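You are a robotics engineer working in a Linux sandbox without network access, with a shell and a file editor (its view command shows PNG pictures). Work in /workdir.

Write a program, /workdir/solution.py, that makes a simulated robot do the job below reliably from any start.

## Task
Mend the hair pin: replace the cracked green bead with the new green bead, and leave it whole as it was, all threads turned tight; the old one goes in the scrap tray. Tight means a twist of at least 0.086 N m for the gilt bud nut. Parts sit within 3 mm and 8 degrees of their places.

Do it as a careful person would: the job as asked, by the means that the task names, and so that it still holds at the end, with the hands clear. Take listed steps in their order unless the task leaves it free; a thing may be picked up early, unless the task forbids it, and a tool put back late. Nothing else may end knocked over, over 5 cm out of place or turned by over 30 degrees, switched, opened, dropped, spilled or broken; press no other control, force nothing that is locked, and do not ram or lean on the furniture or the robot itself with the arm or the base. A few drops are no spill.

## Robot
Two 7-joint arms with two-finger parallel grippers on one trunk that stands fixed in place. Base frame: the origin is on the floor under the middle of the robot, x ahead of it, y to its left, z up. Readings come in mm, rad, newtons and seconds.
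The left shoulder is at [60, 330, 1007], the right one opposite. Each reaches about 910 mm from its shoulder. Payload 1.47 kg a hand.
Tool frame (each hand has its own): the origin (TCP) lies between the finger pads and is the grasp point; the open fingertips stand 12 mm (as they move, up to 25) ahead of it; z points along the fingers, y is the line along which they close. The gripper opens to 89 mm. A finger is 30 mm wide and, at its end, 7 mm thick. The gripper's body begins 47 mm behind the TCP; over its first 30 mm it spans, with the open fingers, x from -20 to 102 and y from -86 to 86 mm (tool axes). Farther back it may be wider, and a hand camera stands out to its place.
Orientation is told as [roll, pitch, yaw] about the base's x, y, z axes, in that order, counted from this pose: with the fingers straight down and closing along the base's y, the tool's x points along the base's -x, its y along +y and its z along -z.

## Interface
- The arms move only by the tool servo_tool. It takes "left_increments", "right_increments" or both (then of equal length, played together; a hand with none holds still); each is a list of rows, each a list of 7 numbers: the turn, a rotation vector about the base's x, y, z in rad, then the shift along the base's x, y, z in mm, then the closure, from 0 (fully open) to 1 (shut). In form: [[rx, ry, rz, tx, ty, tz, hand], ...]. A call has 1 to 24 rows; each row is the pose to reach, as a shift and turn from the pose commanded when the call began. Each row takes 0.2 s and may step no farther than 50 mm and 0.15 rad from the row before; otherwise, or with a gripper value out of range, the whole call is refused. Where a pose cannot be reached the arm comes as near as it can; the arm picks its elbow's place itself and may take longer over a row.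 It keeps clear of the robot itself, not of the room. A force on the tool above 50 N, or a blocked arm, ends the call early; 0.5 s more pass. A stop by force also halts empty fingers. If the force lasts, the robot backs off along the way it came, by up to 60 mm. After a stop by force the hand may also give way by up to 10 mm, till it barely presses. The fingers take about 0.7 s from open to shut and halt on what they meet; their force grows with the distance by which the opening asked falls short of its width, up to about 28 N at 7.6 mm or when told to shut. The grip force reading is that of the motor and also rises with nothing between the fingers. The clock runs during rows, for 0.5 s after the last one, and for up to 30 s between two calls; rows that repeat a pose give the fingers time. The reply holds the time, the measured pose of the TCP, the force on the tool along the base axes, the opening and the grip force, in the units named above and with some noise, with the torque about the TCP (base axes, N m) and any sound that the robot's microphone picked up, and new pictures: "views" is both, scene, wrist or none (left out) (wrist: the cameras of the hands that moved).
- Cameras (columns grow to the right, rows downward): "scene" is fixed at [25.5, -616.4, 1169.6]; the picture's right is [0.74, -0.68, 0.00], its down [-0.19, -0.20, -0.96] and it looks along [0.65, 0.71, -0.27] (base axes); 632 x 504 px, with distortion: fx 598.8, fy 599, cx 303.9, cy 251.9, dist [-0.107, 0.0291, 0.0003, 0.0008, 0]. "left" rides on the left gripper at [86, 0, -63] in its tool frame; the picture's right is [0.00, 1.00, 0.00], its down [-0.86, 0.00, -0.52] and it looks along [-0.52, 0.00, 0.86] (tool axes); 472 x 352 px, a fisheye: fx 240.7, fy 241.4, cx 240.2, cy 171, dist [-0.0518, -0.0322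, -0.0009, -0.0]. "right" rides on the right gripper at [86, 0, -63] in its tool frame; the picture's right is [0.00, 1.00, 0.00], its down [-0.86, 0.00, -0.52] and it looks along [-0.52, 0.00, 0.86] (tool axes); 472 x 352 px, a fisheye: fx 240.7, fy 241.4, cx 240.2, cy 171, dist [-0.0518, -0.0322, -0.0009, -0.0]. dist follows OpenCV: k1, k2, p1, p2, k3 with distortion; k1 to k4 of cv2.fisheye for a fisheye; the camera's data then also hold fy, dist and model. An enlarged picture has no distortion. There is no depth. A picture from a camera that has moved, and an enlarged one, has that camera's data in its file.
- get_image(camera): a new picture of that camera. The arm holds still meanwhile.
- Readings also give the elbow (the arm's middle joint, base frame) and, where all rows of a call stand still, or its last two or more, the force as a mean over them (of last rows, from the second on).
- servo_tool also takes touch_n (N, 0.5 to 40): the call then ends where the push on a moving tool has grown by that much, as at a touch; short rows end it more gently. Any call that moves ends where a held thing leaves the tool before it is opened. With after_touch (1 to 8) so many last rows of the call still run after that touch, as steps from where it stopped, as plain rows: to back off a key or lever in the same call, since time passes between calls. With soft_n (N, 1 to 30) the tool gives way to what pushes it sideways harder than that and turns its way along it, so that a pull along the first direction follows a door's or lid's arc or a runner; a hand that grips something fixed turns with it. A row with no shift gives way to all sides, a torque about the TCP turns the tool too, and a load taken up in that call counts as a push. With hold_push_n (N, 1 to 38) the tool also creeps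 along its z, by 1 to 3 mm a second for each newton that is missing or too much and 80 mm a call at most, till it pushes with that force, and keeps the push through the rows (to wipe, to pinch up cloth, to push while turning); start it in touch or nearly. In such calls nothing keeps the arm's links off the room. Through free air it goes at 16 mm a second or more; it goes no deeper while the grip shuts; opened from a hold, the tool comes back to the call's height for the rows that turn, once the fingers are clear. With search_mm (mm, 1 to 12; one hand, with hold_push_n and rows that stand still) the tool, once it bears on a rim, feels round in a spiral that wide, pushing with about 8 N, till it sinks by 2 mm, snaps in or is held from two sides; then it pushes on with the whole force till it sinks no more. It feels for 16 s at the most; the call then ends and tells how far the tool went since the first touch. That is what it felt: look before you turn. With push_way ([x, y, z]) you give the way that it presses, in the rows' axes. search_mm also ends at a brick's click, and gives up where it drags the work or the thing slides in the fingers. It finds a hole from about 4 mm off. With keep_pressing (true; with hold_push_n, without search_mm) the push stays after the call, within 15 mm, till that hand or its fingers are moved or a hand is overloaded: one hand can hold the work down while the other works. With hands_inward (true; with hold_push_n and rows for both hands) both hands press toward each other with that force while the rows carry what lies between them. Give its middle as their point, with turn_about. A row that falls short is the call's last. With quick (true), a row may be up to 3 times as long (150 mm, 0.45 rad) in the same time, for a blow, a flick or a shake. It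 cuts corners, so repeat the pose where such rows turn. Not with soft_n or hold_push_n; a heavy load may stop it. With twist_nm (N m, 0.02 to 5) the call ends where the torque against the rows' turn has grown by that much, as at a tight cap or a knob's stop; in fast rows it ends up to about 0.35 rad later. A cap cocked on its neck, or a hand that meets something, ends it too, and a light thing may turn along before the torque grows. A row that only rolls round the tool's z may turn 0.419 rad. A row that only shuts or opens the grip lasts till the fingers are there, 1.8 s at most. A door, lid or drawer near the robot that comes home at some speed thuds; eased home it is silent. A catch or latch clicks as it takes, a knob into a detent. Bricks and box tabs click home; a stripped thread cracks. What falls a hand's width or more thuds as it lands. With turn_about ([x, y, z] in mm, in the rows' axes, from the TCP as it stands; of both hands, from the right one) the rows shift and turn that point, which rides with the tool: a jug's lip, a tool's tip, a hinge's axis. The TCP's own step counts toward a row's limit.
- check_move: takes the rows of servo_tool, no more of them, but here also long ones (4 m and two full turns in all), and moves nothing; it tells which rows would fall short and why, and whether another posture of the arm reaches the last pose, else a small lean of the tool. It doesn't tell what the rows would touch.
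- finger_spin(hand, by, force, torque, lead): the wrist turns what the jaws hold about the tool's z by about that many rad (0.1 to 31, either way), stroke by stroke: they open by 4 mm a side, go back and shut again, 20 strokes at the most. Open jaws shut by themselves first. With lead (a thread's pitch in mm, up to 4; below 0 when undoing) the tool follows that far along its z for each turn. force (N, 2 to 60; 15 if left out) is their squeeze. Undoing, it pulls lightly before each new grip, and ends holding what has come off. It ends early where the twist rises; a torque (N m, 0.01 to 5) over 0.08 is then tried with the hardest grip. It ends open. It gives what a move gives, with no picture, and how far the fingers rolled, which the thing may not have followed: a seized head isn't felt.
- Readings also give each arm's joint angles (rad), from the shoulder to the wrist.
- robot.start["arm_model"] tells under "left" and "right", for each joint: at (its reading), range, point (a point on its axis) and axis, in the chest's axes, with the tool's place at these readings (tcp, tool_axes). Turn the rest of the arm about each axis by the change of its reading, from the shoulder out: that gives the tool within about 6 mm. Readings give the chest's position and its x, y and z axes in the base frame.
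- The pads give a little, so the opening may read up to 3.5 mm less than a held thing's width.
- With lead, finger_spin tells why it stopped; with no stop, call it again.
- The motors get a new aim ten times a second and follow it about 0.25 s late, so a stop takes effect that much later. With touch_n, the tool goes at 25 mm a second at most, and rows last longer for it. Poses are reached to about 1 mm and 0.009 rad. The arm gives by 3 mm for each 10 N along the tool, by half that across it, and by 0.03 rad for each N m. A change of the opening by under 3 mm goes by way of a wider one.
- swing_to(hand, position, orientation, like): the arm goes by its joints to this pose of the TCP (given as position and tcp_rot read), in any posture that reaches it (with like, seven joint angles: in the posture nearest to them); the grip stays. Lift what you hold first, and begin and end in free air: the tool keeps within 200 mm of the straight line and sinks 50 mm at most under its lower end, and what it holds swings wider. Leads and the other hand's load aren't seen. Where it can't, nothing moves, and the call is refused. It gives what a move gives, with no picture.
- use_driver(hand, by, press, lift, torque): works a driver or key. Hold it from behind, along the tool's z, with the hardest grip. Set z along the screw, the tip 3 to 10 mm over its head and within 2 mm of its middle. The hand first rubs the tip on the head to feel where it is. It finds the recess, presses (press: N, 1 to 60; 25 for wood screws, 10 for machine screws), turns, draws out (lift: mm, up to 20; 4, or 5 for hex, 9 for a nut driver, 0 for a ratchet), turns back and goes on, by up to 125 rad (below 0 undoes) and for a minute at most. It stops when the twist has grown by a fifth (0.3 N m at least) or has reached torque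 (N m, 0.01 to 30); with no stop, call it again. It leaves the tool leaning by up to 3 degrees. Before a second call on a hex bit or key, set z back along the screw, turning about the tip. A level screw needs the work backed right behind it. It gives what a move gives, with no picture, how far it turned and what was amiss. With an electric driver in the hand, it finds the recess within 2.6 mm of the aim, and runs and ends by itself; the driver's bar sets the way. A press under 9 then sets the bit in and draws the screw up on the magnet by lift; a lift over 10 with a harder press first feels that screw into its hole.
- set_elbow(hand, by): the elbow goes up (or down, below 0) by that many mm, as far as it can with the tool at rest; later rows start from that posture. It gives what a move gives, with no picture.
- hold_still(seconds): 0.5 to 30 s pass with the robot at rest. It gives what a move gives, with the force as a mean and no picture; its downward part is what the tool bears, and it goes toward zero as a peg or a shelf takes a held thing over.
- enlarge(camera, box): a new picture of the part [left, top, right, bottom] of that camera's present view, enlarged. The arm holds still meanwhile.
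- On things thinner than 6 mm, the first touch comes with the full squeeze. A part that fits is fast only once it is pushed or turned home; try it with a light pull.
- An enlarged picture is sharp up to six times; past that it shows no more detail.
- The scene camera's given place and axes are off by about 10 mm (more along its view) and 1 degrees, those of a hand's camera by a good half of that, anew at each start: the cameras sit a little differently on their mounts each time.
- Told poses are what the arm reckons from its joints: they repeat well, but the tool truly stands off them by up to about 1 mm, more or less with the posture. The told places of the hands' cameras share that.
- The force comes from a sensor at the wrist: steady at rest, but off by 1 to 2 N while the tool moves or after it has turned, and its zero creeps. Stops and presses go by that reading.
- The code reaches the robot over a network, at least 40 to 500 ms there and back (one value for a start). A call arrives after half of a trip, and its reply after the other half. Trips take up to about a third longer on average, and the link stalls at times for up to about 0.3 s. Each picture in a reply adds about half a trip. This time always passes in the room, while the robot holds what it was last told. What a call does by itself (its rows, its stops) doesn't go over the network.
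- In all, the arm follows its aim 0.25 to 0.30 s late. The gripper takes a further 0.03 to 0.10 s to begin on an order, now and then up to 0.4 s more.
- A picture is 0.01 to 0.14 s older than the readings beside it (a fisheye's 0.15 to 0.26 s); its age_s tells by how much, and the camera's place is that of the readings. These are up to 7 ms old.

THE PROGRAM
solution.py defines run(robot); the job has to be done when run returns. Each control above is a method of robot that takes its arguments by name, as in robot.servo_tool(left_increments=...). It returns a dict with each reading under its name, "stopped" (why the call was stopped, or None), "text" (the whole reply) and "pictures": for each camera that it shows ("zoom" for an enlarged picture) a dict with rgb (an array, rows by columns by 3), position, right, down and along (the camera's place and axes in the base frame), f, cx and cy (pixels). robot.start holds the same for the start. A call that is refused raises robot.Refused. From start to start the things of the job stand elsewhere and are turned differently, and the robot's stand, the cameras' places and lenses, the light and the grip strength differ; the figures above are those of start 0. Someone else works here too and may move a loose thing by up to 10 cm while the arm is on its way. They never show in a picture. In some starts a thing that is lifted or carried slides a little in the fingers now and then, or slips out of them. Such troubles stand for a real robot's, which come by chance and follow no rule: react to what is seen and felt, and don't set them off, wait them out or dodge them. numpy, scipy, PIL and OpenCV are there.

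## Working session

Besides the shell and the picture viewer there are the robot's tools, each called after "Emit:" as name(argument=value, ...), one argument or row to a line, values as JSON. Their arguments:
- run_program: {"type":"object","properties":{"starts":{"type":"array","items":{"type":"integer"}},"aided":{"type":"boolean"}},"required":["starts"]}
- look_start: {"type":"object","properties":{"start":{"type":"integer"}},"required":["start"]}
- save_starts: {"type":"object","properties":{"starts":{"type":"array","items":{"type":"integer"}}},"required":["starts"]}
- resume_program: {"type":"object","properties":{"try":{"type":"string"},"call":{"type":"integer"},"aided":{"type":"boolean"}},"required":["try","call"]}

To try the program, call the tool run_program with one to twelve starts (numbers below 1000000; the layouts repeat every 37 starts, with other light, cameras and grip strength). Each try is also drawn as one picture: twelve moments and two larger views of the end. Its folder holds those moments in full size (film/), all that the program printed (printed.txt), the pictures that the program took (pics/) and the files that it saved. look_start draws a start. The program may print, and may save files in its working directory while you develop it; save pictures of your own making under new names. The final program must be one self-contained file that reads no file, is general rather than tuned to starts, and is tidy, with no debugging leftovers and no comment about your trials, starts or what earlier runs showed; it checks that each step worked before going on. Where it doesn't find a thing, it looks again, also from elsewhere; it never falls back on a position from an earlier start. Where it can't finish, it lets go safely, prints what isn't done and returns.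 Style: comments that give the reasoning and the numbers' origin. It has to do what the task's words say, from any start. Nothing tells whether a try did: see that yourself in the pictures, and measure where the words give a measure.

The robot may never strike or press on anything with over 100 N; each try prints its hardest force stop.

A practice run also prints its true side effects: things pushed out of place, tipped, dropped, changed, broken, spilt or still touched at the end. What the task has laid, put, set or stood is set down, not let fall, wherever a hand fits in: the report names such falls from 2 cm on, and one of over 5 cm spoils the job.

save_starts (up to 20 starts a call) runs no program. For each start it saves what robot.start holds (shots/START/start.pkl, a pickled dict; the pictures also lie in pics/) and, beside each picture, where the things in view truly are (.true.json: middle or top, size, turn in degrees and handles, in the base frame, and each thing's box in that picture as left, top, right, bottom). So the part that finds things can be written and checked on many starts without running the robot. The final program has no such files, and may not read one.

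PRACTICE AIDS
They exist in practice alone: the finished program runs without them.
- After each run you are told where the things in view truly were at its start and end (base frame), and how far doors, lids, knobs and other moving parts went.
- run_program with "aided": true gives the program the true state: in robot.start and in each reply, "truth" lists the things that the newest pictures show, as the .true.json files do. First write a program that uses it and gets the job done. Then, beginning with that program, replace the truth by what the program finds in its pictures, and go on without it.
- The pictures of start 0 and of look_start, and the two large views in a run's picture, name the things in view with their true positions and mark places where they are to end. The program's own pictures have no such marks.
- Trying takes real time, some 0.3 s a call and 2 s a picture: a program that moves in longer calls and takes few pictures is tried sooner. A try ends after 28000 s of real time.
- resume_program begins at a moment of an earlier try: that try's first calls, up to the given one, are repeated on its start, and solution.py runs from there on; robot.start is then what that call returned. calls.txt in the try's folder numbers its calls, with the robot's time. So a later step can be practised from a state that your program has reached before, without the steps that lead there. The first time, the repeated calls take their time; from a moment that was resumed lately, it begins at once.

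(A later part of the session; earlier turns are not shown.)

Emit:
run_program(
  starts=[37,40,41,42,43,44,45,46,47,48],
)

```text
start 37: the program ran to its end; ended at 481 s after 183 calls; force stops 0; side effects: none; picture: runs/009_start37/film.png
truly, at the start (base frame, mm): gilt foot cup middle [675.0, -30.0, 773.0], turned -90.0 degrees; new green bead middle [716.0, -90.0, 730.0], turned -180.0 degrees; fluted gilt bead middle [675.0, -30.0, 803.0], turned -90.0 degrees; red bead middle [675.0, -30.0, 816.0], turned -90.0 degrees; large petal ring middle [675.0, -30.0, 829.0], turned -90.0 degrees; white bead middle [675.0, -30.0, 841.0], turned -90.0 degrees; small petal ring middle [675.0, -30.0, 852.0], turned -90.0 degrees; blue bead middle [675.0, -30.0, 864.0], turned -90.0 degrees; gilt bud nut middle [675.0, -30.0, 882.0], turned -90.0 degrees; cracked green bead middle [675.0, -30.0, 788.0], turned -90.0 degrees; pin scrap top [690.0, -230.0, 724.0], turned -90.0 degrees
truly, at the end (base frame, mm): gilt foot cup middle [675.0, -30.0, 773.0], turned -90.0 degrees; new green bead middle [716.0, -90.0, 730.0], turned -180.0 degrees; fluted gilt bead middle [668.0, 234.0, 725.0], turned -74.0 degrees; red bead middle [613.0, 186.0, 728.0], turned -73.0 degrees; large petal ring middle [677.0, 162.0, 725.0], turned -78.0 degrees; white bead middle [629.0, 122.0, 726.0], turned -78.0 degrees; small petal ring middle [678.0, 90.0, 725.0], turned -81.0 degrees; blue bead middle [677.0, -151.0, 726.0], turned -99.0 degrees; gilt bud nut middle [613.0, -263.0, 732.0], turned -116.0 degrees; cracked green bead middle [689.0, -228.0, 734.0], turned -107.0 degrees; pin scrap top [690.0, -230.0, 724.0], turned -90.0 degrees; scrap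 tray middle [690.0, -230.0, 730.0], turned -90.0 degrees; hair pin leaflet middle [846.0, -30.0, 853.0], turned -90.0 degrees; steel wire spool middle [815.0, -325.0, 738.0], turned -90.0 degrees; brass wire spool middle [895.0, -315.0, 738.0], turned -90.0 degrees
Trying again, as the new green bead is not to be found.
Trying again, as the new green bead is not to be found.
Trying again, as the new green bead is not to be found.
Trying again, as the new green bead is not to be found.
Trying again, as the new green bead is not to be found.
Trying again, as the new green bead is not to be found.
Stopped, as 6 tries with the new green bead failed.
Not done: thread the new green bead; thread the fluted gilt bead; thread the red bead; thread the large petal ring; thread the white bead; thread the small petal ring; thread the blue bead; screw the gilt bud nut tight.

start 40: the program ran to its end; ended at 852 s after 231 calls; force stops 0; side effects: none; picture: runs/009_start40/film.png
truly, at the start (base frame, mm): gilt foot cup middle [675.0, 20.0, 773.0], turned -90.0 degrees; new green bead middle [669.0, -70.0, 730.0], turned 41.0 degrees; fluted gilt bead middle [675.0, 20.0, 803.0], turned -90.0 degrees; red bead middle [675.0, 20.0, 816.0], turned -90.0 degrees; large petal ring middle [675.0, 20.0, 829.0], turned -90.0 degrees; white bead middle [675.0, 20.0, 841.0], turned -90.0 degrees; small petal ring middle [675.0, 20.0, 852.0], turned -90.0 degrees; blue bead middle [675.0, 20.0, 864.0], turned -90.0 degrees; gilt bud nut middle [675.0, 20.0, 882.0], turned -90.0 degrees; cracked green bead middle [675.0, 20.0, 788.0], turned -90.0 degrees; pin scrap top [690.0, -180.0, 724.0], turned -90.0 degrees
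truly, at the end (base frame, mm): gilt foot cup middle [675.0, 20.0, 773.0], turned -90.0 degrees; new green bead middle [675.0, 19.0, 788.0], turned 37.0 degrees; fluted gilt bead middle [675.0, 19.0, 803.0], turned -90.0 degrees; red bead middle [675.0, 20.0, 816.0], turned -89.0 degrees; large petal ring middle [675.0, 20.0, 829.0], turned -89.0 degrees; white bead middle [675.0, 20.0, 841.0], turned -89.0 degrees; small petal ring middle [675.0, 20.0, 852.0], turned -87.0 degrees; blue bead middle [675.0, 20.0, 864.0], turned -89.0 degrees; gilt bud nut middle [675.0, 20.0, 882.0], turned 17.0 degrees; cracked green bead middle [690.0, -180.0, 734.0], turned -102.0 degrees; pin scrap top [690.0, -180.0, 724.0], turned -90.0 degrees; hair pin leaflet middle [846.0, 20.0, 853.0], turned -90.0 degrees; iron wire spool middle [815.0, 310.0, 738.0], turned -90.0 degrees; steel casting flask middle [705.0, 485.0, 795.0], turned -90.0 degrees; copper wire spool middle [810.0, 395.0, 738.0], turned -90.0 degrees; vice screw bar middle [350.0, -625.0, 866.0], turned to 0.0 degrees (shut 0.0, open 200.0)
truly, parts that move: vice screw bar turns from 0 (shut) to 200 (open) degrees: 0 at the start, 0 to 0 on the way, 0 at the end
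The hair pin is mended, and the cracked bead is in the scrap tray.

start 41: the program ran to its end; ended at 791 s after 233 calls; force stops 0; side effects: none; picture: runs/009_start41/film.png
truly, at the start (base frame, mm): gilt foot cup middle [675.0, 20.0, 773.0], turned -90.0 degrees; new green bead middle [677.0, 187.0, 730.0], turned -109.0 degrees; fluted gilt bead middle [675.0, 20.0, 803.0], turned -90.0 degrees; red bead middle [675.0, 20.0, 816.0], turned -90.0 degrees; large petal ring middle [675.0, 20.0, 829.0], turned -90.0 degrees; white bead middle [675.0, 20.0, 841.0], turned -90.0 degrees; small petal ring middle [675.0, 20.0, 852.0], turned -90.0 degrees; blue bead middle [675.0, 20.0, 864.0], turned -90.0 degrees; gilt bud nut middle [675.0, 20.0, 882.0], turned -90.0 degrees; cracked green bead middle [675.0, 20.0, 788.0], turned -90.0 degrees; pin scrap top [690.0, -180.0, 724.0], turned -90.0 degrees
truly, at the end (base frame, mm): gilt foot cup middle [675.0, 20.0, 773.0], turned -90.0 degrees; new green bead middle [675.0, 20.0, 788.0], turned -123.0 degrees; fluted gilt bead middle [675.0, 20.0, 803.0], turned -89.0 degrees; red bead middle [675.0, 20.0, 816.0], turned -89.0 degrees; large petal ring middle [675.0, 20.0, 829.0], turned -89.0 degrees; white bead middle [675.0, 20.0, 841.0], turned -90.0 degrees; small petal ring middle [675.0, 20.0, 852.0], turned -90.0 degrees; blue bead middle [675.0, 20.0, 864.0], turned -89.0 degrees; gilt bud nut middle [675.0, 20.0, 882.0], turned -149.0 degrees; cracked green bead middle [691.0, -181.0, 734.0], turned -102.0 degrees; pin scrap top [690.0, -180.0, 724.0], turned -90.0 degrees; hair pin leaflet middle [844.0, 3.0, 853.0], turned -90.0 degrees; iron wire spool middle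 [815.0, 310.0, 738.0], turned -90.0 degrees; steel casting flask middle [705.0, 485.0, 795.0], turned -90.0 degrees; copper wire spool middle [810.0, 395.0, 738.0], turned -90.0 degrees; vice screw bar middle [350.0, -625.0, 866.0], turned to 0.0 degrees (shut 0.0, open 200.0)
truly, parts that move: vice screw bar turns from 0 (shut) to 200 (open) degrees: 0 at the start, 0 to 0 on the way, 0 at the end
The hair pin is mended, and the cracked bead is in the scrap tray.

start 42: the program ran to its end; ended at 758 s after 231 calls; force stops 0; side effects: none; picture: runs/009_start42/film.png
truly, at the start (base frame, mm): gilt foot cup middle [675.0, 20.0, 773.0], turned -90.0 degrees; new green bead middle [691.0, -86.0, 730.0], turned 62.0 degrees; fluted gilt bead middle [675.0, 20.0, 803.0], turned -90.0 degrees; red bead middle [675.0, 20.0, 816.0], turned -90.0 degrees; large petal ring middle [675.0, 20.0, 829.0], turned -90.0 degrees; white bead middle [675.0, 20.0, 841.0], turned -90.0 degrees; small petal ring middle [675.0, 20.0, 852.0], turned -90.0 degrees; blue bead middle [675.0, 20.0, 864.0], turned -90.0 degrees; gilt bud nut middle [675.0, 20.0, 882.0], turned -90.0 degrees; cracked green bead middle [675.0, 20.0, 788.0], turned -90.0 degrees; pin scrap top [690.0, -180.0, 724.0], turned -90.0 degrees
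truly, at the end (base frame, mm): gilt foot cup middle [675.0, 20.0, 773.0], turned -90.0 degrees; new green bead middle [675.0, 20.0, 788.0], turned 70.0 degrees; fluted gilt bead middle [675.0, 20.0, 803.0], turned -87.0 degrees; red bead middle [675.0, 20.0, 816.0], turned -89.0 degrees; large petal ring middle [675.0, 20.0, 829.0], turned -89.0 degrees; white bead middle [675.0, 20.0, 841.0], turned -89.0 degrees; small petal ring middle [675.0, 20.0, 852.0], turned -89.0 degrees; blue bead middle [675.0, 20.0, 864.0], turned -88.0 degrees; gilt bud nut middle [675.0, 20.0, 882.0], turned 16.0 degrees; cracked green bead middle [694.0, -177.0, 734.0], turned -101.0 degrees; pin scrap top [690.0, -180.0, 724.0], turned -90.0 degrees; hair pin leaflet middle [842.0, 33.0, 853.0], turned -90.0 degrees; iron wire spool middle [815.0, 310.0, 738.0], turned -90.0 degrees; steel casting flask middle [705.0, 485.0, 795.0], turned -90.0 degrees; copper wire spool middle [810.0, 395.0, 738.0], turned -90.0 degrees; vice screw bar middle [350.0, -625.0, 866.0], turned to 0.0 degrees (shut 0.0, open 200.0)
truly, parts that move: vice screw bar turns from 0 (shut) to 200 (open) degrees: 0 at the start, 0 to 0 on the way, 0 at the end
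The hair pin is mended, and the cracked bead is in the scrap tray.

start 43: the program ran to its end; ended at 438 s after 137 calls; force stops 0; side effects: pin white on the floor; picture: runs/009_start43/film.png
truly, at the start (base frame, mm): gilt foot cup middle [675.0, -80.0, 773.0], turned -90.0 degrees; new green bead middle [582.0, 86.0, 730.0], turned 95.0 degrees; fluted gilt bead middle [675.0, -80.0, 803.0], turned -90.0 degrees; red bead middle [675.0, -80.0, 816.0], turned -90.0 degrees; large petal ring middle [675.0, -80.0, 829.0], turned -90.0 degrees; white bead middle [675.0, -80.0, 841.0], turned -90.0 degrees; small petal ring middle [675.0, -80.0, 852.0], turned -90.0 degrees; blue bead middle [675.0, -80.0, 864.0], turned -90.0 degrees; gilt bud nut middle [675.0, -80.0, 882.0], turned -90.0 degrees; cracked green bead middle [675.0, -80.0, 788.0], turned -90.0 degrees; pin scrap top [690.0, -280.0, 724.0], turned -90.0 degrees
truly, at the end (base frame, mm): gilt foot cup middle [675.0, -80.0, 773.0], turned -90.0 degrees; new green bead middle [581.0, 86.0, 730.0], turned 95.0 degrees; fluted gilt bead middle [675.0, -80.0, 803.0], turned -90.0 degrees; red bead middle [675.0, -80.0, 816.0], turned -90.0 degrees; large petal ring middle [675.0, -80.0, 829.0], turned -90.0 degrees; small petal ring middle [668.0, 32.0, 725.0], turned -81.0 degrees; blue bead middle [668.0, -192.0, 726.0], turned -99.0 degrees; gilt bud nut middle [613.0, -264.0, 732.0], turned 76.0 degrees; cracked green bead middle [675.0, -80.0, 788.0], turned -90.0 degrees; pin scrap top [690.0, -280.0, 724.0], turned -90.0 degrees; scrap tray middle [690.0, -280.0, 730.0], turned -90.0 degrees; hair pin leaflet middle [846.0, -80.0, 853.0], turned -90.0 degrees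; steel wire spool middle [815.0, -375.0, 738.0], turned -90.0 degrees; brass wire spool middle [895.0, -365.0, 738.0], turned -90.0 degrees
Trying again, as the white bead is not in the fingers.
Trying again, as the white bead is not to be found.
Trying again, as the white bead is not to be found.
Trying again, as the white bead is not to be found.
Trying again, as the white bead is not to be found.
Trying again, as the white bead is not to be found.
Stopped, as 6 tries with the white bead failed.
Not done: take off the white bead; take off the large petal ring; take off the red bead; take off the fluted gilt bead; put the cracked green bead in the scrap tray; thread the new green bead; thread the fluted gilt bead; thread the red bead; thread the large petal ring; thread the white bead; thread the small petal ring; thread the blue bead; screw the gilt bud nut tight.

start 44: the program ran to its end; ended at 760 s after 247 calls; force stops 0; side effects: none; picture: runs/009_start44/film.png
truly, at the start (base frame, mm): gilt foot cup middle [675.0, 20.0, 773.0], turned -90.0 degrees; new green bead middle [577.0, 39.0, 730.0], turned -73.0 degrees; fluted gilt bead middle [675.0, 20.0, 803.0], turned -90.0 degrees; red bead middle [675.0, 20.0, 816.0], turned -90.0 degrees; large petal ring middle [675.0, 20.0, 829.0], turned -90.0 degrees; white bead middle [675.0, 20.0, 841.0], turned -90.0 degrees; small petal ring middle [675.0, 20.0, 852.0], turned -90.0 degrees; blue bead middle [675.0, 20.0, 864.0], turned -90.0 degrees; gilt bud nut middle [675.0, 20.0, 882.0], turned -90.0 degrees; cracked green bead middle [675.0, 20.0, 788.0], turned -90.0 degrees; pin scrap top [690.0, -180.0, 724.0], turned -90.0 degrees
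truly, at the end (base frame, mm): gilt foot cup middle [675.0, 20.0, 773.0], turned -90.0 degrees; new green bead middle [675.0, 20.0, 788.0], turned -70.0 degrees; fluted gilt bead middle [675.0, 20.0, 803.0], turned -90.0 degrees; red bead middle [675.0, 20.0, 816.0], turned -82.0 degrees; large petal ring middle [675.0, 20.0, 829.0], turned -90.0 degrees; white bead middle [675.0, 20.0, 841.0], turned -89.0 degrees; small petal ring middle [675.0, 20.0, 852.0], turned -89.0 degrees; blue bead middle [675.0, 20.0, 864.0], turned -87.0 degrees; gilt bud nut middle [675.0, 20.0, 882.0], turned -152.0 degrees; cracked green bead middle [692.0, -177.0, 734.0], turned -102.0 degrees; pin scrap top [690.0, -180.0, 724.0], turned -90.0 degrees; hair pin leaflet middle [841.0, 0.0, 853.0], turned -90.0 degrees; iron wire spool middle [815.0, 310.0, 738.0], turned -90.0 degrees; steel casting flask middle [705.0, 485.0, 795.0], turned -90.0 degrees; copper wire spool middle [810.0, 395.0, 738.0], turned -90.0 degrees; vice screw bar middle [350.0, -625.0, 866.0], turned to 0.0 degrees (shut 0.0, open 200.0)
truly, parts that move: vice screw bar turns from 0 (shut) to 200 (open) degrees: 0 at the start, 0 to 0 on the way, 0 at the end
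The hair pin is mended, and the cracked bead is in the scrap tray.

start 45: the program ran to its end; ended at 864 s after 302 calls; force stops 0; side effects: none; picture: runs/009_start45/film.png
truly, at the start (base frame, mm): gilt foot cup middle [675.0, 120.0, 773.0], turned -90.0 degrees; new green bead middle [600.0, 151.0, 730.0], turned 21.0 degrees; fluted gilt bead middle [675.0, 120.0, 803.0], turned -90.0 degrees; red bead middle [675.0, 120.0, 816.0], turned -90.0 degrees; large petal ring middle [675.0, 120.0, 829.0], turned -90.0 degrees; white bead middle [675.0, 120.0, 841.0], turned -90.0 degrees; small petal ring middle [675.0, 120.0, 852.0], turned -90.0 degrees; blue bead middle [675.0, 120.0, 864.0], turned -90.0 degrees; gilt bud nut middle [675.0, 120.0, 882.0], turned -90.0 degrees; cracked green bead middle [675.0, 120.0, 788.0], turned -90.0 degrees; pin scrap top [690.0, -80.0, 724.0], turned -90.0 degrees
truly, at the end (base frame, mm): gilt foot cup middle [675.0, 120.0, 773.0], turned -92.0 degrees; new green bead middle [675.0, 120.0, 788.0], turned 21.0 degrees; fluted gilt bead middle [676.0, 120.0, 803.0], turned -96.0 degrees; red bead middle [675.0, 120.0, 816.0], turned -90.0 degrees; large petal ring middle [675.0, 120.0, 829.0], turned -123.0 degrees; white bead middle [675.0, 120.0, 841.0], turned -89.0 degrees; small petal ring middle [675.0, 120.0, 852.0], turned -91.0 degrees; blue bead middle [675.0, 120.0, 864.0], turned -96.0 degrees; gilt bud nut middle [675.0, 120.0, 882.0], turned -5.0 degrees; cracked green bead middle [691.0, -78.0, 734.0], turned -105.0 degrees; pin scrap top [690.0, -80.0, 724.0], turned -90.0 degrees; vice screw bar middle [350.0, -525.0, 866.0], turned to 0.0 degrees (shut 0.0,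 open 200.0); hair pin leaflet middle [843.0, 132.0, 853.0], turned -89.0 degrees; iron wire spool middle [815.0, 410.0, 738.0], turned -90.0 degrees; vice jaw middle [350.0, -600.0, 890.0], slid to 0.0 (shut 0.0, open 80.0); steel casting flask middle [705.0, 585.0, 795.0], turned -90.0 degrees
truly, parts that move: vice screw bar turns from 0 (shut) to 200 (open) degrees: 0 at the start, 0 to 0 on the way, 0 at the end; vice jaw slides from 0 (shut) to 80 (open) mm: 0 at the start, 0 to 0 on the way, 0 at the end
Trying again, as the large petal ring is not to be found.
Trying again, as the large petal ring is not to be found.
Trying again, as the large petal ring is not to be found.
The hair pin is mended, and the cracked bead is in the scrap tray.

start 46: the program ran to its end; ended at 736 s after 296 calls; force stops 0; side effects: none; picture: runs/009_start46/film.png
truly, at the start (base frame, mm): gilt foot cup middle [675.0, 20.0, 773.0], turned -90.0 degrees; new green bead middle [673.0, 319.0, 730.0], turned -165.0 degrees; fluted gilt bead middle [675.0, 20.0, 803.0], turned -90.0 degrees; red bead middle [675.0, 20.0, 816.0], turned -90.0 degrees; large petal ring middle [675.0, 20.0, 829.0], turned -90.0 degrees; white bead middle [675.0, 20.0, 841.0], turned -90.0 degrees; small petal ring middle [675.0, 20.0, 852.0], turned -90.0 degrees; blue bead middle [675.0, 20.0, 864.0], turned -90.0 degrees; gilt bud nut middle [675.0, 20.0, 882.0], turned -90.0 degrees; cracked green bead middle [675.0, 20.0, 788.0], turned -90.0 degrees; pin scrap top [690.0, -180.0, 724.0], turned -90.0 degrees
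truly, at the end (base frame, mm): gilt foot cup middle [675.0, 20.0, 773.0], turned -89.0 degrees; new green bead middle [675.0, 20.0, 788.0], turned 159.0 degrees; fluted gilt bead middle [675.0, 20.0, 803.0], turned -86.0 degrees; red bead middle [675.0, 20.0, 816.0], turned -89.0 degrees; large petal ring middle [675.0, 20.0, 829.0], turned -90.0 degrees; white bead middle [675.0, 20.0, 841.0], turned -89.0 degrees; small petal ring middle [675.0, 20.0, 852.0], turned -104.0 degrees; blue bead middle [675.0, 20.0, 864.0], turned -104.0 degrees; gilt bud nut middle [619.0, 136.0, 731.0], turned 54.0 degrees; cracked green bead middle [691.0, -177.0, 734.0], turned -98.0 degrees; pin scrap top [690.0, -180.0, 724.0], turned -90.0 degrees; hair pin leaflet middle [847.0, 25.0, 853.0], turned -91.0 degrees; iron wire spool middle [815.0, 310.0, 738.0], turned -90.0 degrees; steel casting flask middle [705.0, 485.0, 795.0], turned -90.0 degrees; copper wire spool middle [810.0, 395.0, 738.0], turned -90.0 degrees; vice screw bar middle [350.0, -625.0, 866.0], turned to 0.0 degrees (shut 0.0, open 200.0)
truly, parts that move: vice screw bar turns from 0 (shut) to 200 (open) degrees: 0 at the start, 0 to 0 on the way, 0 at the end
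Trying again, as the nut is not tight: the grip shut on nothing.
Trying again, as the gilt bud nut sits askew in the fingers.
Trying again, as the gilt bud nut sits askew in the fingers.
Trying again, as the gilt bud nut did not get down to its place.
Trying again, as the gilt bud nut sits askew in the fingers.
Trying again, as the gilt bud nut sits askew in the fingers.
Stopped, as 6 tries with the gilt bud nut failed.
Not done: screw the gilt bud nut tight.

start 47: the program ran to its end; ended at 744 s after 240 calls; force stops 0; side effects: none; picture: runs/009_start47/film.png
truly, at the start (base frame, mm): gilt foot cup middle [675.0, -80.0, 773.0], turned -90.0 degrees; new green bead middle [620.0, 71.0, 730.0], turned -135.0 degrees; fluted gilt bead middle [675.0, -80.0, 803.0], turned -90.0 degrees; red bead middle [675.0, -80.0, 816.0], turned -90.0 degrees; large petal ring middle [675.0, -80.0, 829.0], turned -90.0 degrees; white bead middle [675.0, -80.0, 841.0], turned -90.0 degrees; small petal ring middle [675.0, -80.0, 852.0], turned -90.0 degrees; blue bead middle [675.0, -80.0, 864.0], turned -90.0 degrees; gilt bud nut middle [675.0, -80.0, 882.0], turned -90.0 degrees; cracked green bead middle [675.0, -80.0, 788.0], turned -90.0 degrees; pin scrap top [578.0, -35.0, 724.0], turned -91.0 degrees; scrap tray middle [578.0, -35.0, 730.0], turned -91.0 degrees
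truly, at the end (base frame, mm): gilt foot cup middle [675.0, -81.0, 773.0], turned -90.0 degrees; new green bead middle [675.0, -81.0, 788.0], turned -149.0 degrees; fluted gilt bead middle [675.0, -81.0, 803.0], turned -91.0 degrees; red bead middle [675.0, -81.0, 816.0], turned -89.0 degrees; large petal ring middle [675.0, -81.0, 829.0], turned -79.0 degrees; white bead middle [675.0, -80.0, 841.0], turned -87.0 degrees; small petal ring middle [675.0, -81.0, 852.0], turned -90.0 degrees; blue bead middle [675.0, -81.0, 864.0], turned -89.0 degrees; gilt bud nut middle [675.0, -80.0, 882.0], turned -114.0 degrees; cracked green bead middle [578.0, -35.0, 734.0], turned -81.0 degrees; pin scrap top [578.0, -35.0, 724.0], turned -91.0 degrees; scrap tray middle [578.0, -35.0, 730.0], turned -91.0 degrees; hair pin leaflet middle [847.0, -106.0, 853.0], turned -89.0 degrees; steel wire spool middle [815.0, -375.0, 738.0], turned -90.0 degrees; brass wire spool middle [895.0, -365.0, 738.0], turned -90.0 degrees
The hair pin is mended, and the cracked bead is in the scrap tray.

start 48: the program ran to its end; ended at 723 s after 229 calls; force stops 0; side effects: none; picture: runs/009_start48/film.png
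truly, at the start (base frame, mm): gilt foot cup middle [675.0, 20.0, 773.0], turned -90.0 degrees; new green bead middle [609.0, -51.0, 730.0], turned 56.0 degrees; fluted gilt bead middle [675.0, 20.0, 803.0], turned -90.0 degrees; red bead middle [675.0, 20.0, 816.0], turned -90.0 degrees; large petal ring middle [675.0, 20.0, 829.0], turned -90.0 degrees; white bead middle [675.0, 20.0, 841.0], turned -90.0 degrees; small petal ring middle [675.0, 20.0, 852.0], turned -90.0 degrees; blue bead middle [675.0, 20.0, 864.0], turned -90.0 degrees; gilt bud nut middle [675.0, 20.0, 882.0], turned -90.0 degrees; cracked green bead middle [675.0, 20.0, 788.0], turned -90.0 degrees; pin scrap top [568.0, 52.0, 724.0], turned -91.0 degrees; scrap tray middle [568.0, 52.0, 730.0], turned -91.0 degrees
truly, at the end (base frame, mm): gilt foot cup middle [675.0, 20.0, 773.0], turned -90.0 degrees; new green bead middle [675.0, 20.0, 788.0], turned 64.0 degrees; fluted gilt bead middle [675.0, 20.0, 803.0], turned -82.0 degrees; red bead middle [675.0, 20.0, 816.0], turned -89.0 degrees; large petal ring middle [675.0, 20.0, 829.0], turned -89.0 degrees; white bead middle [675.0, 20.0, 841.0], turned -89.0 degrees; small petal ring middle [675.0, 20.0, 852.0], turned -89.0 degrees; blue bead middle [675.0, 20.0, 864.0], turned -88.0 degrees; gilt bud nut middle [675.0, 20.0, 882.0], turned -152.0 degrees; cracked green bead middle [569.0, 52.0, 734.0], turned -91.0 degrees; pin scrap top [568.0, 52.0, 724.0], turned -91.0 degrees; scrap tray middle [568.0, 52.0, 730.0], turned -91.0 degrees; hair pin leaflet middle [848.0, 4.0, 853.0], turned -89.0 degrees; iron wire spool middle [815.0, 310.0, 738.0], turned -90.0 degrees; steel casting flask middle [705.0, 485.0, 795.0],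 turned -90.0 degrees; copper wire spool middle [810.0, 395.0, 738.0], turned -90.0 degrees
truly, parts that move: vice screw bar turns from 0 (shut) to 200 (open) degrees: 0 at the start, 0 to 0 on the way, 0 at the end
The hair pin is mended, and the cracked bead is in the scrap tray.
```

```bash
cd /workdir && ls && ls runs | tail -20 && cat src/a_head.py src/b_vision.py
```

```text
build.sh
cal0.pkl
cal0.py
cal1.py
cal2.py
cal3.pkl
cal3.py
dat.py
e1.py
e2.py
e3.py
e3b.py
e4.py
ed.py
final.py
kin.py
lib0.py
lib1.py
mont.py
pics
runs
shots
solution.py
src
start0
t_vis.py
tr.py
v.py
vis.py
007_start23
007_start24
007_start27
007_start4
007_start7
007_start9
008_start37
008_start38
008_start39
008_start62
009_start37
009_start40
009_start41
009_start42
009_start43
009_start44
009_start45
009_start46
009_start47
009_start48
"""Mends the hair pin.

One arm unscrews the bud nut, lifts the parts off the pin one by one and stands them on the
bench, puts the cracked bead in the scrap tray, threads the new bead and the other parts back
in their old order and turns the nut tight.

Beads are handled with the hand leaning by 50 degrees. The hand's camera then looks straight
down on the fingers' lowest corners, which do the gripping, so a part, its bore and the pin
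all show as circles right at the grip. Lengths are in mm; heights count from the bench top.
"""
from dataclasses import dataclass

import cv2
import numpy as np
from scipy.ndimage import gaussian_filter, maximum_filter
from scipy.spatial.transform import Rotation


@dataclass(frozen=True)
class Part:
    name: str
    colour: str
    seat: float    # height of its underside when it is on the pin
    height: float
    width: float   # diameter where it is gripped
    span: float    # greatest diameter
    lift: float    # how far above its underside the fingers end


# Sizes as measured in the hand camera's pictures and between the fingers. The lift lets the
# pads reach some 4 mm past a bead's equator, and keeps them above a ring's petals.
NUT = Part("gilt bud nut", "gilt", 150, 25, 22, 22, 1.0)
BLUE = Part("blue bead", "blue", 138, 12, 16, 16, 1.2)
SMALL_RING = Part("small petal ring", "gilt", 127, 11, 14, 39, 5.0)
WHITE = Part("white bead", "white", 115, 12, 17, 17, 1.2)
LARGE_RING = Part("large petal ring", "gilt", 104, 11, 14, 55, 5.0)
RED = Part("red bead", "red", 88, 16, 21, 21, 1.5)
FLUTED = Part("fluted gilt bead", "gilt", 78, 10, 18, 18, 1.2)
CRACKED = Part("cracked green bead", "green", 58, 20, 26, 26, 4.0)
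NEW = Part("new green bead", "green", 58, 20, 26, 26, 2.0)
BEADS_AND_RINGS = (BLUE, SMALL_RING, WHITE, LARGE_RING, RED, FLUTED)  # from the top down

PIN_TIP = 159.0
VISE_TOP = 36.0
BORE_RADIUS, CHAMFER_RADIUS = 2.35, 3.4
NUT_RIM, NUT_RIM_RADIUS, NUT_TIP_RADIUS = 11.7, 10.9, 1.0  # its bud stands on a fluted collar
NUT_CENTROID = 9.5  # of its side view, above its underside
THREAD_LENGTH, THREAD_LEAD = 6.0, 1.0
TIGHT = 0.13  # N m: half as much again as the 0.086 asked for, to outweigh the sensor's error
TRAY_LENGTH, TRAY_WIDTH, TRAY_RIM, TRAY_FLOOR = 90.0, 70.0, 20.0, 4.0

UP = np.array([0.0, 0.0, 1.0])
FINGERS_DOWN = np.diag([-1.0, 1.0, -1.0])  # the tool's axes at roll = pitch = yaw = 0
FULL_OPENING = 89.7
FINGERTIP = np.array([0.0, 0.0, 25.5])     # tool frame, at the openings used for gripping
CORNER = np.array([-15.0, 0.0, 25.5])      # the fingertip's corner away from the camera
LEAN = np.radians(50)                      # puts the camera, at [86, 0, -63], over CORNER
SURVEY_LEAN = np.radians(25)               # the camera then faces the bench about squarely
FLATTEST_LEAN = np.radians(66)             # the gripper's body still clears the bench
HOVER = 40.0                               # clear of all that stands on the bench
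UPRIGHT_REACH, LEANING_REACH = 670.0, 830.0  # from the shoulder, level, at the pin's height
TRIES = 6

# With the elbow out and the hand pointing a little outward of the line from the shoulder, the
# wrist stays bent, away from its singular pose, over the whole bench. The arms mirror each
# other, so the same angles serve both.
POSTURE = [-0.9, 0.55, 1.6, 2.1, -1.0, 0.9, 1.1]
OUTWARD = np.radians(22)


class Setback(Exception):
    """A step did not work."""


# ---------------------------------------------------------------------------------- pictures

def unit(vector):
    return vector / np.linalg.norm(vector)


def distance(a, b):
    return np.linalg.norm(np.subtract(a, b), axis=-1)


def direction(angle):
    return np.array([np.cos(angle), np.sin(angle)])


def ramp(value, zero_at, one_at):
    return np.clip((value - zero_at) / (one_at - zero_at), 0, 1).astype(np.float32)


def grid(xs, ys):
    return np.stack(np.meshgrid(xs, ys, indexing="ij"), -1)


def raised(xy, z):
    """Points of the plane, lifted to z."""
    xy = np.asarray(xy, float)
    return np.concatenate([xy, np.full((*xy.shape[:-1], 1), z)], -1)


def peak(scores):
    return np.unravel_index(scores.argmax(), scores.shape)


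# A tone is (log red/green, log green/blue, log green), so that a colour cast or another
# exposure only shifts it. This is the bench's wood in a light that leaves the tray neutral.
WOOD = np.array([0.24, 0.29, 4.5])


def tones(rgb):
    red, green, blue = np.moveaxis(np.log(rgb.astype(np.float32) + 6), -1, 0)
    return np.stack([red - green, green - blue, green], -1)


def likeness(tone, colour):
    """From 0 to 1: how well tones answer to a colour's name."""
    redder, yellower, light = np.moveaxis(tone, -1, 0)
    if colour == "green":
        return ramp(redder, 0.0, -0.4) * ramp(yellower, 0.0, 0.2)
    if colour == "blue":
        return ramp(np.maximum(yellower, yellower + redder), -0.05, -0.4)
    if colour == "red":
        return ramp(redder, 0.4, 0.75) * ramp(yellower, 0.55, 0.3)
    if colour == "gilt":
        return ramp(yellower, 0.4, 0.65) * ramp(redder, 0.7, 0.5)
    if colour == "wood":
        return ramp(distance(tone[..., :2], WOOD[:2]), 0.22, 0.12)
    # White and grey differ from the black fingers only in lightness.
    darkest = WOOD[2] + {"white": 0.0, "grey": -0.55}[colour]
    return ramp(np.hypot(redder, yellower), 0.24, 0.12) * ramp(light, darkest, darkest + 0.25)


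class View:
    """A picture with its camera."""

    def __init__(self, picture):
        self.rgb = picture["rgb"]
        self.position = np.array(picture["position"], float)
        self.axes = np.column_stack([picture[key] for key in ("right", "down", "along")])
        self.focal = np.array([picture["f"], picture.get("fy", picture["f"])])
        self.centre = np.array([picture["cx"], picture["cy"]])
        self.fisheye = picture.get("model") == "fisheye"
        self.dist = np.r_[picture.get("dist", []), np.zeros(5)]
        self.cast = np.zeros(3)
        self.edge_maps = {}

    def pixels(self, points):
        local = (points - self.position) @ self.axes
        sideways = np.linalg.norm(local[..., :2], axis=-1, keepdims=True) + 1e-9
        angle = np.arctan2(sideways, local[..., 2:])
        if self.fisheye:
            radius = angle * np.polyval([*self.dist[3::-1], 1], angle ** 2)
        else:
            radius = np.tan(angle) * np.polyval([*self.dist[[4, 1, 0]], 1], np.tan(angle) ** 2)
        pixels = local[..., :2] / sideways * radius * self.focal + self.centre
        return np.where(angle < 1.15, pixels, -1e4)  # farther out the lens formulas fold back

    def ray(self, pixel):
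        """The line of sight of a pixel of an enlarged picture, which has no distortion."""
        return unit(self.axes @ np.r_[(pixel - self.centre) / self.focal, 1.0])

    def tones_at(self, points):
        pixels = self.pixels(points).astype(np.float32)
        return tones(cv2.remap(self.rgb, pixels, None, cv2.INTER_LINEAR)) - self.cast

    def shows(self, colour, points):
        """How much of a colour is seen at each point of a two-way table of points."""
        return likeness(self.tones_at(points), colour)

    def edges(self, blur):
        """Edges as complex numbers: twice the gradient's angle, and a strength that levels off
        at 1, so that neither the contrast nor which side is the lighter matters much."""
        if blur not in self.edge_maps:
            image = cv2.GaussianBlur(np.sqrt(self.rgb.astype(np.float32) + 10), (0, 0), blur)
            down, right = np.gradient(image, axis=(0, 1))
            strength = np.sqrt((right ** 2 + down ** 2).sum(2)) + 1e-6
            doubled = ((right + 1j * down) ** 2).sum(2)
            self.edge_maps[blur] = doubled / (strength * (strength + 0.5 / blur))
        return self.edge_maps[blur]

    def slide(self, outline, origin, reach, blur=1.5):
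        """Slides an outline over the picture by up to reach mm. Returns its origin's pixel
        where it agrees best with the edges, and that agreement (1 at the most)."""
        points, tangents = outline[:, :3] + origin, outline[:, 3:]
        pixels = self.pixels(points)
        along = (self.pixels(points + 0.05 * tangents) - pixels) @ [1, 1j]
        weights = -np.exp(-2j * np.angle(along)).astype(np.complex64) / len(points)
        margin = int(reach * self.focal[0] / distance(origin, self.position)) + 2
        size = 2 * margin + 1
        edges = np.pad(self.edges(blur), size)
        scores = np.zeros((size, size), np.float32)
        for (u, v), weight in zip(np.round(pixels).astype(int) + size - margin, weights):
            if 0 <= u < edges.shape[1] - size and 0 <= v < edges.shape[0] - size:
                scores += (edges[v:v + size, u:u + size] * weight).real
        v, u = peak(scores)
        return self.pixels(origin) + [u - margin, v - margin], float(scores[v, u])

    def fit_level(self, outline, origin, reach):
        """Where a thing of known height stands, and how well it fits there."""
        for span in (reach, 1.0):  # the second pass has the perspective right
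            pixel, score = self.slide(outline, origin, span)
            ray = self.ray(pixel)
            origin = self.position + ray * (origin[2] - self.position[2]) / ray[2]
        return origin, score

    def fit_free(self, outline, origin, reach, depths, blur=1.2):
        """The same for a thing whose distance has to come from its size in the picture."""
        away = unit(origin - self.position)
        fits = [(*self.slide(outline, origin + away * d, reach, blur), d) for d in depths]
        pixel, score, depth = max(fits, key=lambda fit: fit[1])
        return self.position + self.ray(pixel) * (distance(origin, self.position) + depth), score


# An outline is a table of edge points, each with its tangent: [x, y, z, tx, ty, tz].

def line(start, end, count):
    tangent = unit(np.subtract(end, start))
    return np.column_stack([np.linspace(start, end, count), np.tile(tangent, (count, 1))])


def arc(radius, z, count, middle=0.0, half_angle=np.pi):
    cos, sin = direction(middle + half_angle * np.linspace(-1, 1, count, endpoint=False))
    return np.column_stack([radius * cos, radius * sin, np.full(count, z), -sin, cos, 0 * cos])


def finger_outline(opening):
    """The fingers as their camera sees them, in the tool frame, when about 50 mm apart."""
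    lines = []
    for side in (-1, 1):
        pad, back, knuckle = side * (opening / 2 + np.array([0.0, 7.3, 14.1]))
        lines += [line((10, pad, 21.2), (-12, pad, 21.2), 20),
                  line((-14.5, pad, 17), (-14.5, pad, -11), 30),
                  line((15, pad + 3 * side, 21.3), (15, back - side, 21.3), 14),
                  line((15, back, 19), (15, back, 7), 12),
                  line((7.5, knuckle - 3 * side, 11.5), (7.5, knuckle - 0.4 * side, 11.5), 8),
                  line((7.5, knuckle, 10.5), (7.5, knuckle, -2.5), 12)]
    return np.vstack(lines)


def part_outline(part, to_camera):
    """An upright part's edges, counted from the middle of its underside."""
    if part is not NUT:
        girth = part.height if part.span > part.width else part.height / 2  # hub top or equator
        return np.vstack([arc(part.width / 2 - 0.1, girth, 30 if part is FLUTED else 80),
                          arc(CHAMFER_RADIUS, part.height, 30), arc(BORE_RADIUS, part.height, 40)])
    tip = arc(NUT_TIP_RADIUS, NUT.height, 30)
    if unit(to_camera)[2] > 0.9:
        return np.vstack([tip, arc(NUT_RIM_RADIUS, NUT_RIM, 70)])
    # Seen aslant, the far side of the rim is hidden and the collar's lower edge shows instead.
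    facing = np.arctan2(to_camera[1], to_camera[0])
    return np.vstack([tip, arc(NUT_RIM_RADIUS, NUT_RIM, 50, facing, 1.8),
                      arc(NUT.width / 2, 0.0, 20, facing, 1.0)])


def find_upright(view, part, guess, reach):
    """The middle of the part's underside, if it stands upright near the guess; else None."""
    base, score = view.fit_level(part_outline(part, view.position - guess), guess, reach)
    # True fits score 0.4 to 0.8, the smooth nut's about 0.15 less; grain and glints give 0.2.
    fits = score > (0.2 if part is NUT else 0.3)
    face = base + arc(5.5, 0.7 * part.height, 24)[None, :, :3]
    return base if fits and view.shows(part.colour, face).mean() > 0.35 else None


def find_lying(view, part, guess):
    """A bead or the nut on its side: the middle of its grip and the way its top points, or None."""
    cell = 0.4
    plane = guess[:2] + grid(*[np.arange(-30, 30, cell)] * 2)
    mask = (view.shows(part.colour, raised(plane, guess[2] + part.width / 2)) > 0.4).astype(np.uint8)
    contours, _ = cv2.findContours(cv2.medianBlur(mask, 5), cv2.RETR_EXTERNAL, cv2.CHAIN_APPROX_SIMPLE)
    if not contours:
        return None
    hull = cv2.convexHull(max(contours, key=cv2.contourArea))  # closes the holes that glints leave
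    patch = plane[cv2.fillConvexPoly(np.zeros_like(mask), hull, 1) > 0]
    if not 0.4 < len(patch) * cell ** 2 / (part.width * part.height) < 1.5:
        return None
    middle = patch.mean(0)

    def within_profile(angle):
        along, across = (patch - middle) @ direction(angle), (patch - middle) @ direction(angle + np.pi / 2)
        if part is not NUT:  # a bead is shortest along its bore
            return -np.var(along)
        radius = np.interp(along + NUT_CENTROID, [-1, 0, NUT_RIM, NUT.height], [0, 11, 11, 0])
        return np.mean(abs(across) < radius)

    angle = max(np.radians(np.arange(-180, 180, 3)), key=within_profile)
    to_collar = NUT_RIM / 2 - NUT_CENTROID if part is NUT else 0.0
    return middle + to_collar * direction(angle), angle


def find_stack(views, plane, levels, slack):
    """Finds the upright row of gilt, blue, gilt, red and green that the hair pin is; the
    leaflet's drawings are too small to match it. Each view may be off by slack cells.
    Returns the pin's place, the bench's level and the mean vote of the views."""
    total = 0.0
    for view in views:
        votes = np.ones((len(levels), *plane.shape[:2]), np.float32)
        for part in (NUT, BLUE, LARGE_RING, RED, CRACKED):
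            # From above, each part's top is hidden by the next: its colour shows low down.
            votes *= [view.shows(part.colour, raised(plane, level + part.seat + 2)) + 0.05
                      for level in levels]
        total = total + gaussian_filter(maximum_filter(votes ** 0.2, 2 * slack + 1), 2)
    level, row, column = peak(total)
    return plane[row, column], levels[level], total.max() / len(views)


class BenchMap:
    """Views of the bench redrawn as from straight above. Whatever stands tall, the hand too,
    lands elsewhere on the map in each view; only what is low agrees among them."""

    CELL = 2.0

    def __init__(self, views, pin, level):
        self.views, self.level = views, level
        self.plane = pin + grid(np.arange(-230, 160, self.CELL), np.arange(-480, 480, self.CELL))
        self.wood = self.layers("wood", 0).max(0)
        self.bare = cv2.medianBlur((self.wood > 0.5).astype(np.uint8), 3)

    def layers(self, colour, height):
        points = raised(self.plane, self.level + height)
        return np.array([view.shows(colour, points) for view in self.views])

    def offsets(self, reach):
        steps = np.arange(-(reach // self.CELL), reach // self.CELL + 1) * self.CELL
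        return grid(steps, steps)

    @staticmethod
    def share(layer, shape):
        """The layer's mean under a shape, for every place of the shape."""
        return cv2.filter2D(layer, -1, np.float32(shape / shape.sum()), borderType=cv2.BORDER_REPLICATE)

    def room(self, bare=True):
        """How far bare wood, or else what covers it, reaches round each cell."""
        return cv2.distanceTransform(np.uint8(self.bare == bare), cv2.DIST_L2, 5) * self.CELL

    def tray(self, near=None):
        """The middle of a grey oblong of the tray's size with wood round it, or None."""
        # It is widest at the rim, so its outline is truest on a plane just below that.
        wood, grey = (self.layers(colour, TRAY_RIM - 5).max(0) for colour in ("wood", "grey"))
        grey *= 1 - wood
        best = np.zeros_like(grey)
        offsets = self.offsets(TRAY_LENGTH)
        for turn in np.radians(np.arange(0, 180, 7.5)):
            outside = np.maximum(abs(offsets @ direction(turn)) - TRAY_LENGTH / 2,
                                 abs(offsets @ direction(turn + np.pi / 2)) - TRAY_WIDTH / 2)
            inner = self.share(grey - wood, outside < 0)
            best = np.maximum(best, inner * self.share(wood, (outside > 2) & (outside < 14)))
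        # A corner of the leaflet or of the floor has wood on two sides only, and stays under
        # one half. From close by, the hand hides some of the wood round the tray too.
        if near is not None:
            best = best + 0.2 * (distance(self.plane, near) < 15)
        return self.plane[peak(best)] if best.max() > 0.5 else None

    def patches(self, part):
        """Places with a patch of the part's colour and size, the likeliest first."""
        outside = distance(self.offsets(part.span / 2 + 12), 0) - part.span / 2
        inner, outer = outside < -1, (outside > 3) & (outside < 11)
        scores = np.array([np.clip(self.share(layer, inner) - 1.5 * self.share(layer, outer), 0, 1)
                           for layer in self.layers(part.colour, part.height / 2)])
        score = scores.mean(0) * (1 - self.share(self.wood, outside < -part.span / 4))
        score *= 0.5 + 0.5 * self.share(self.wood, outer)
        tops = (score == maximum_filter(score, 11)) & (score > 0.15)
        return self.plane[tops][np.argsort(-score[tops])]
```

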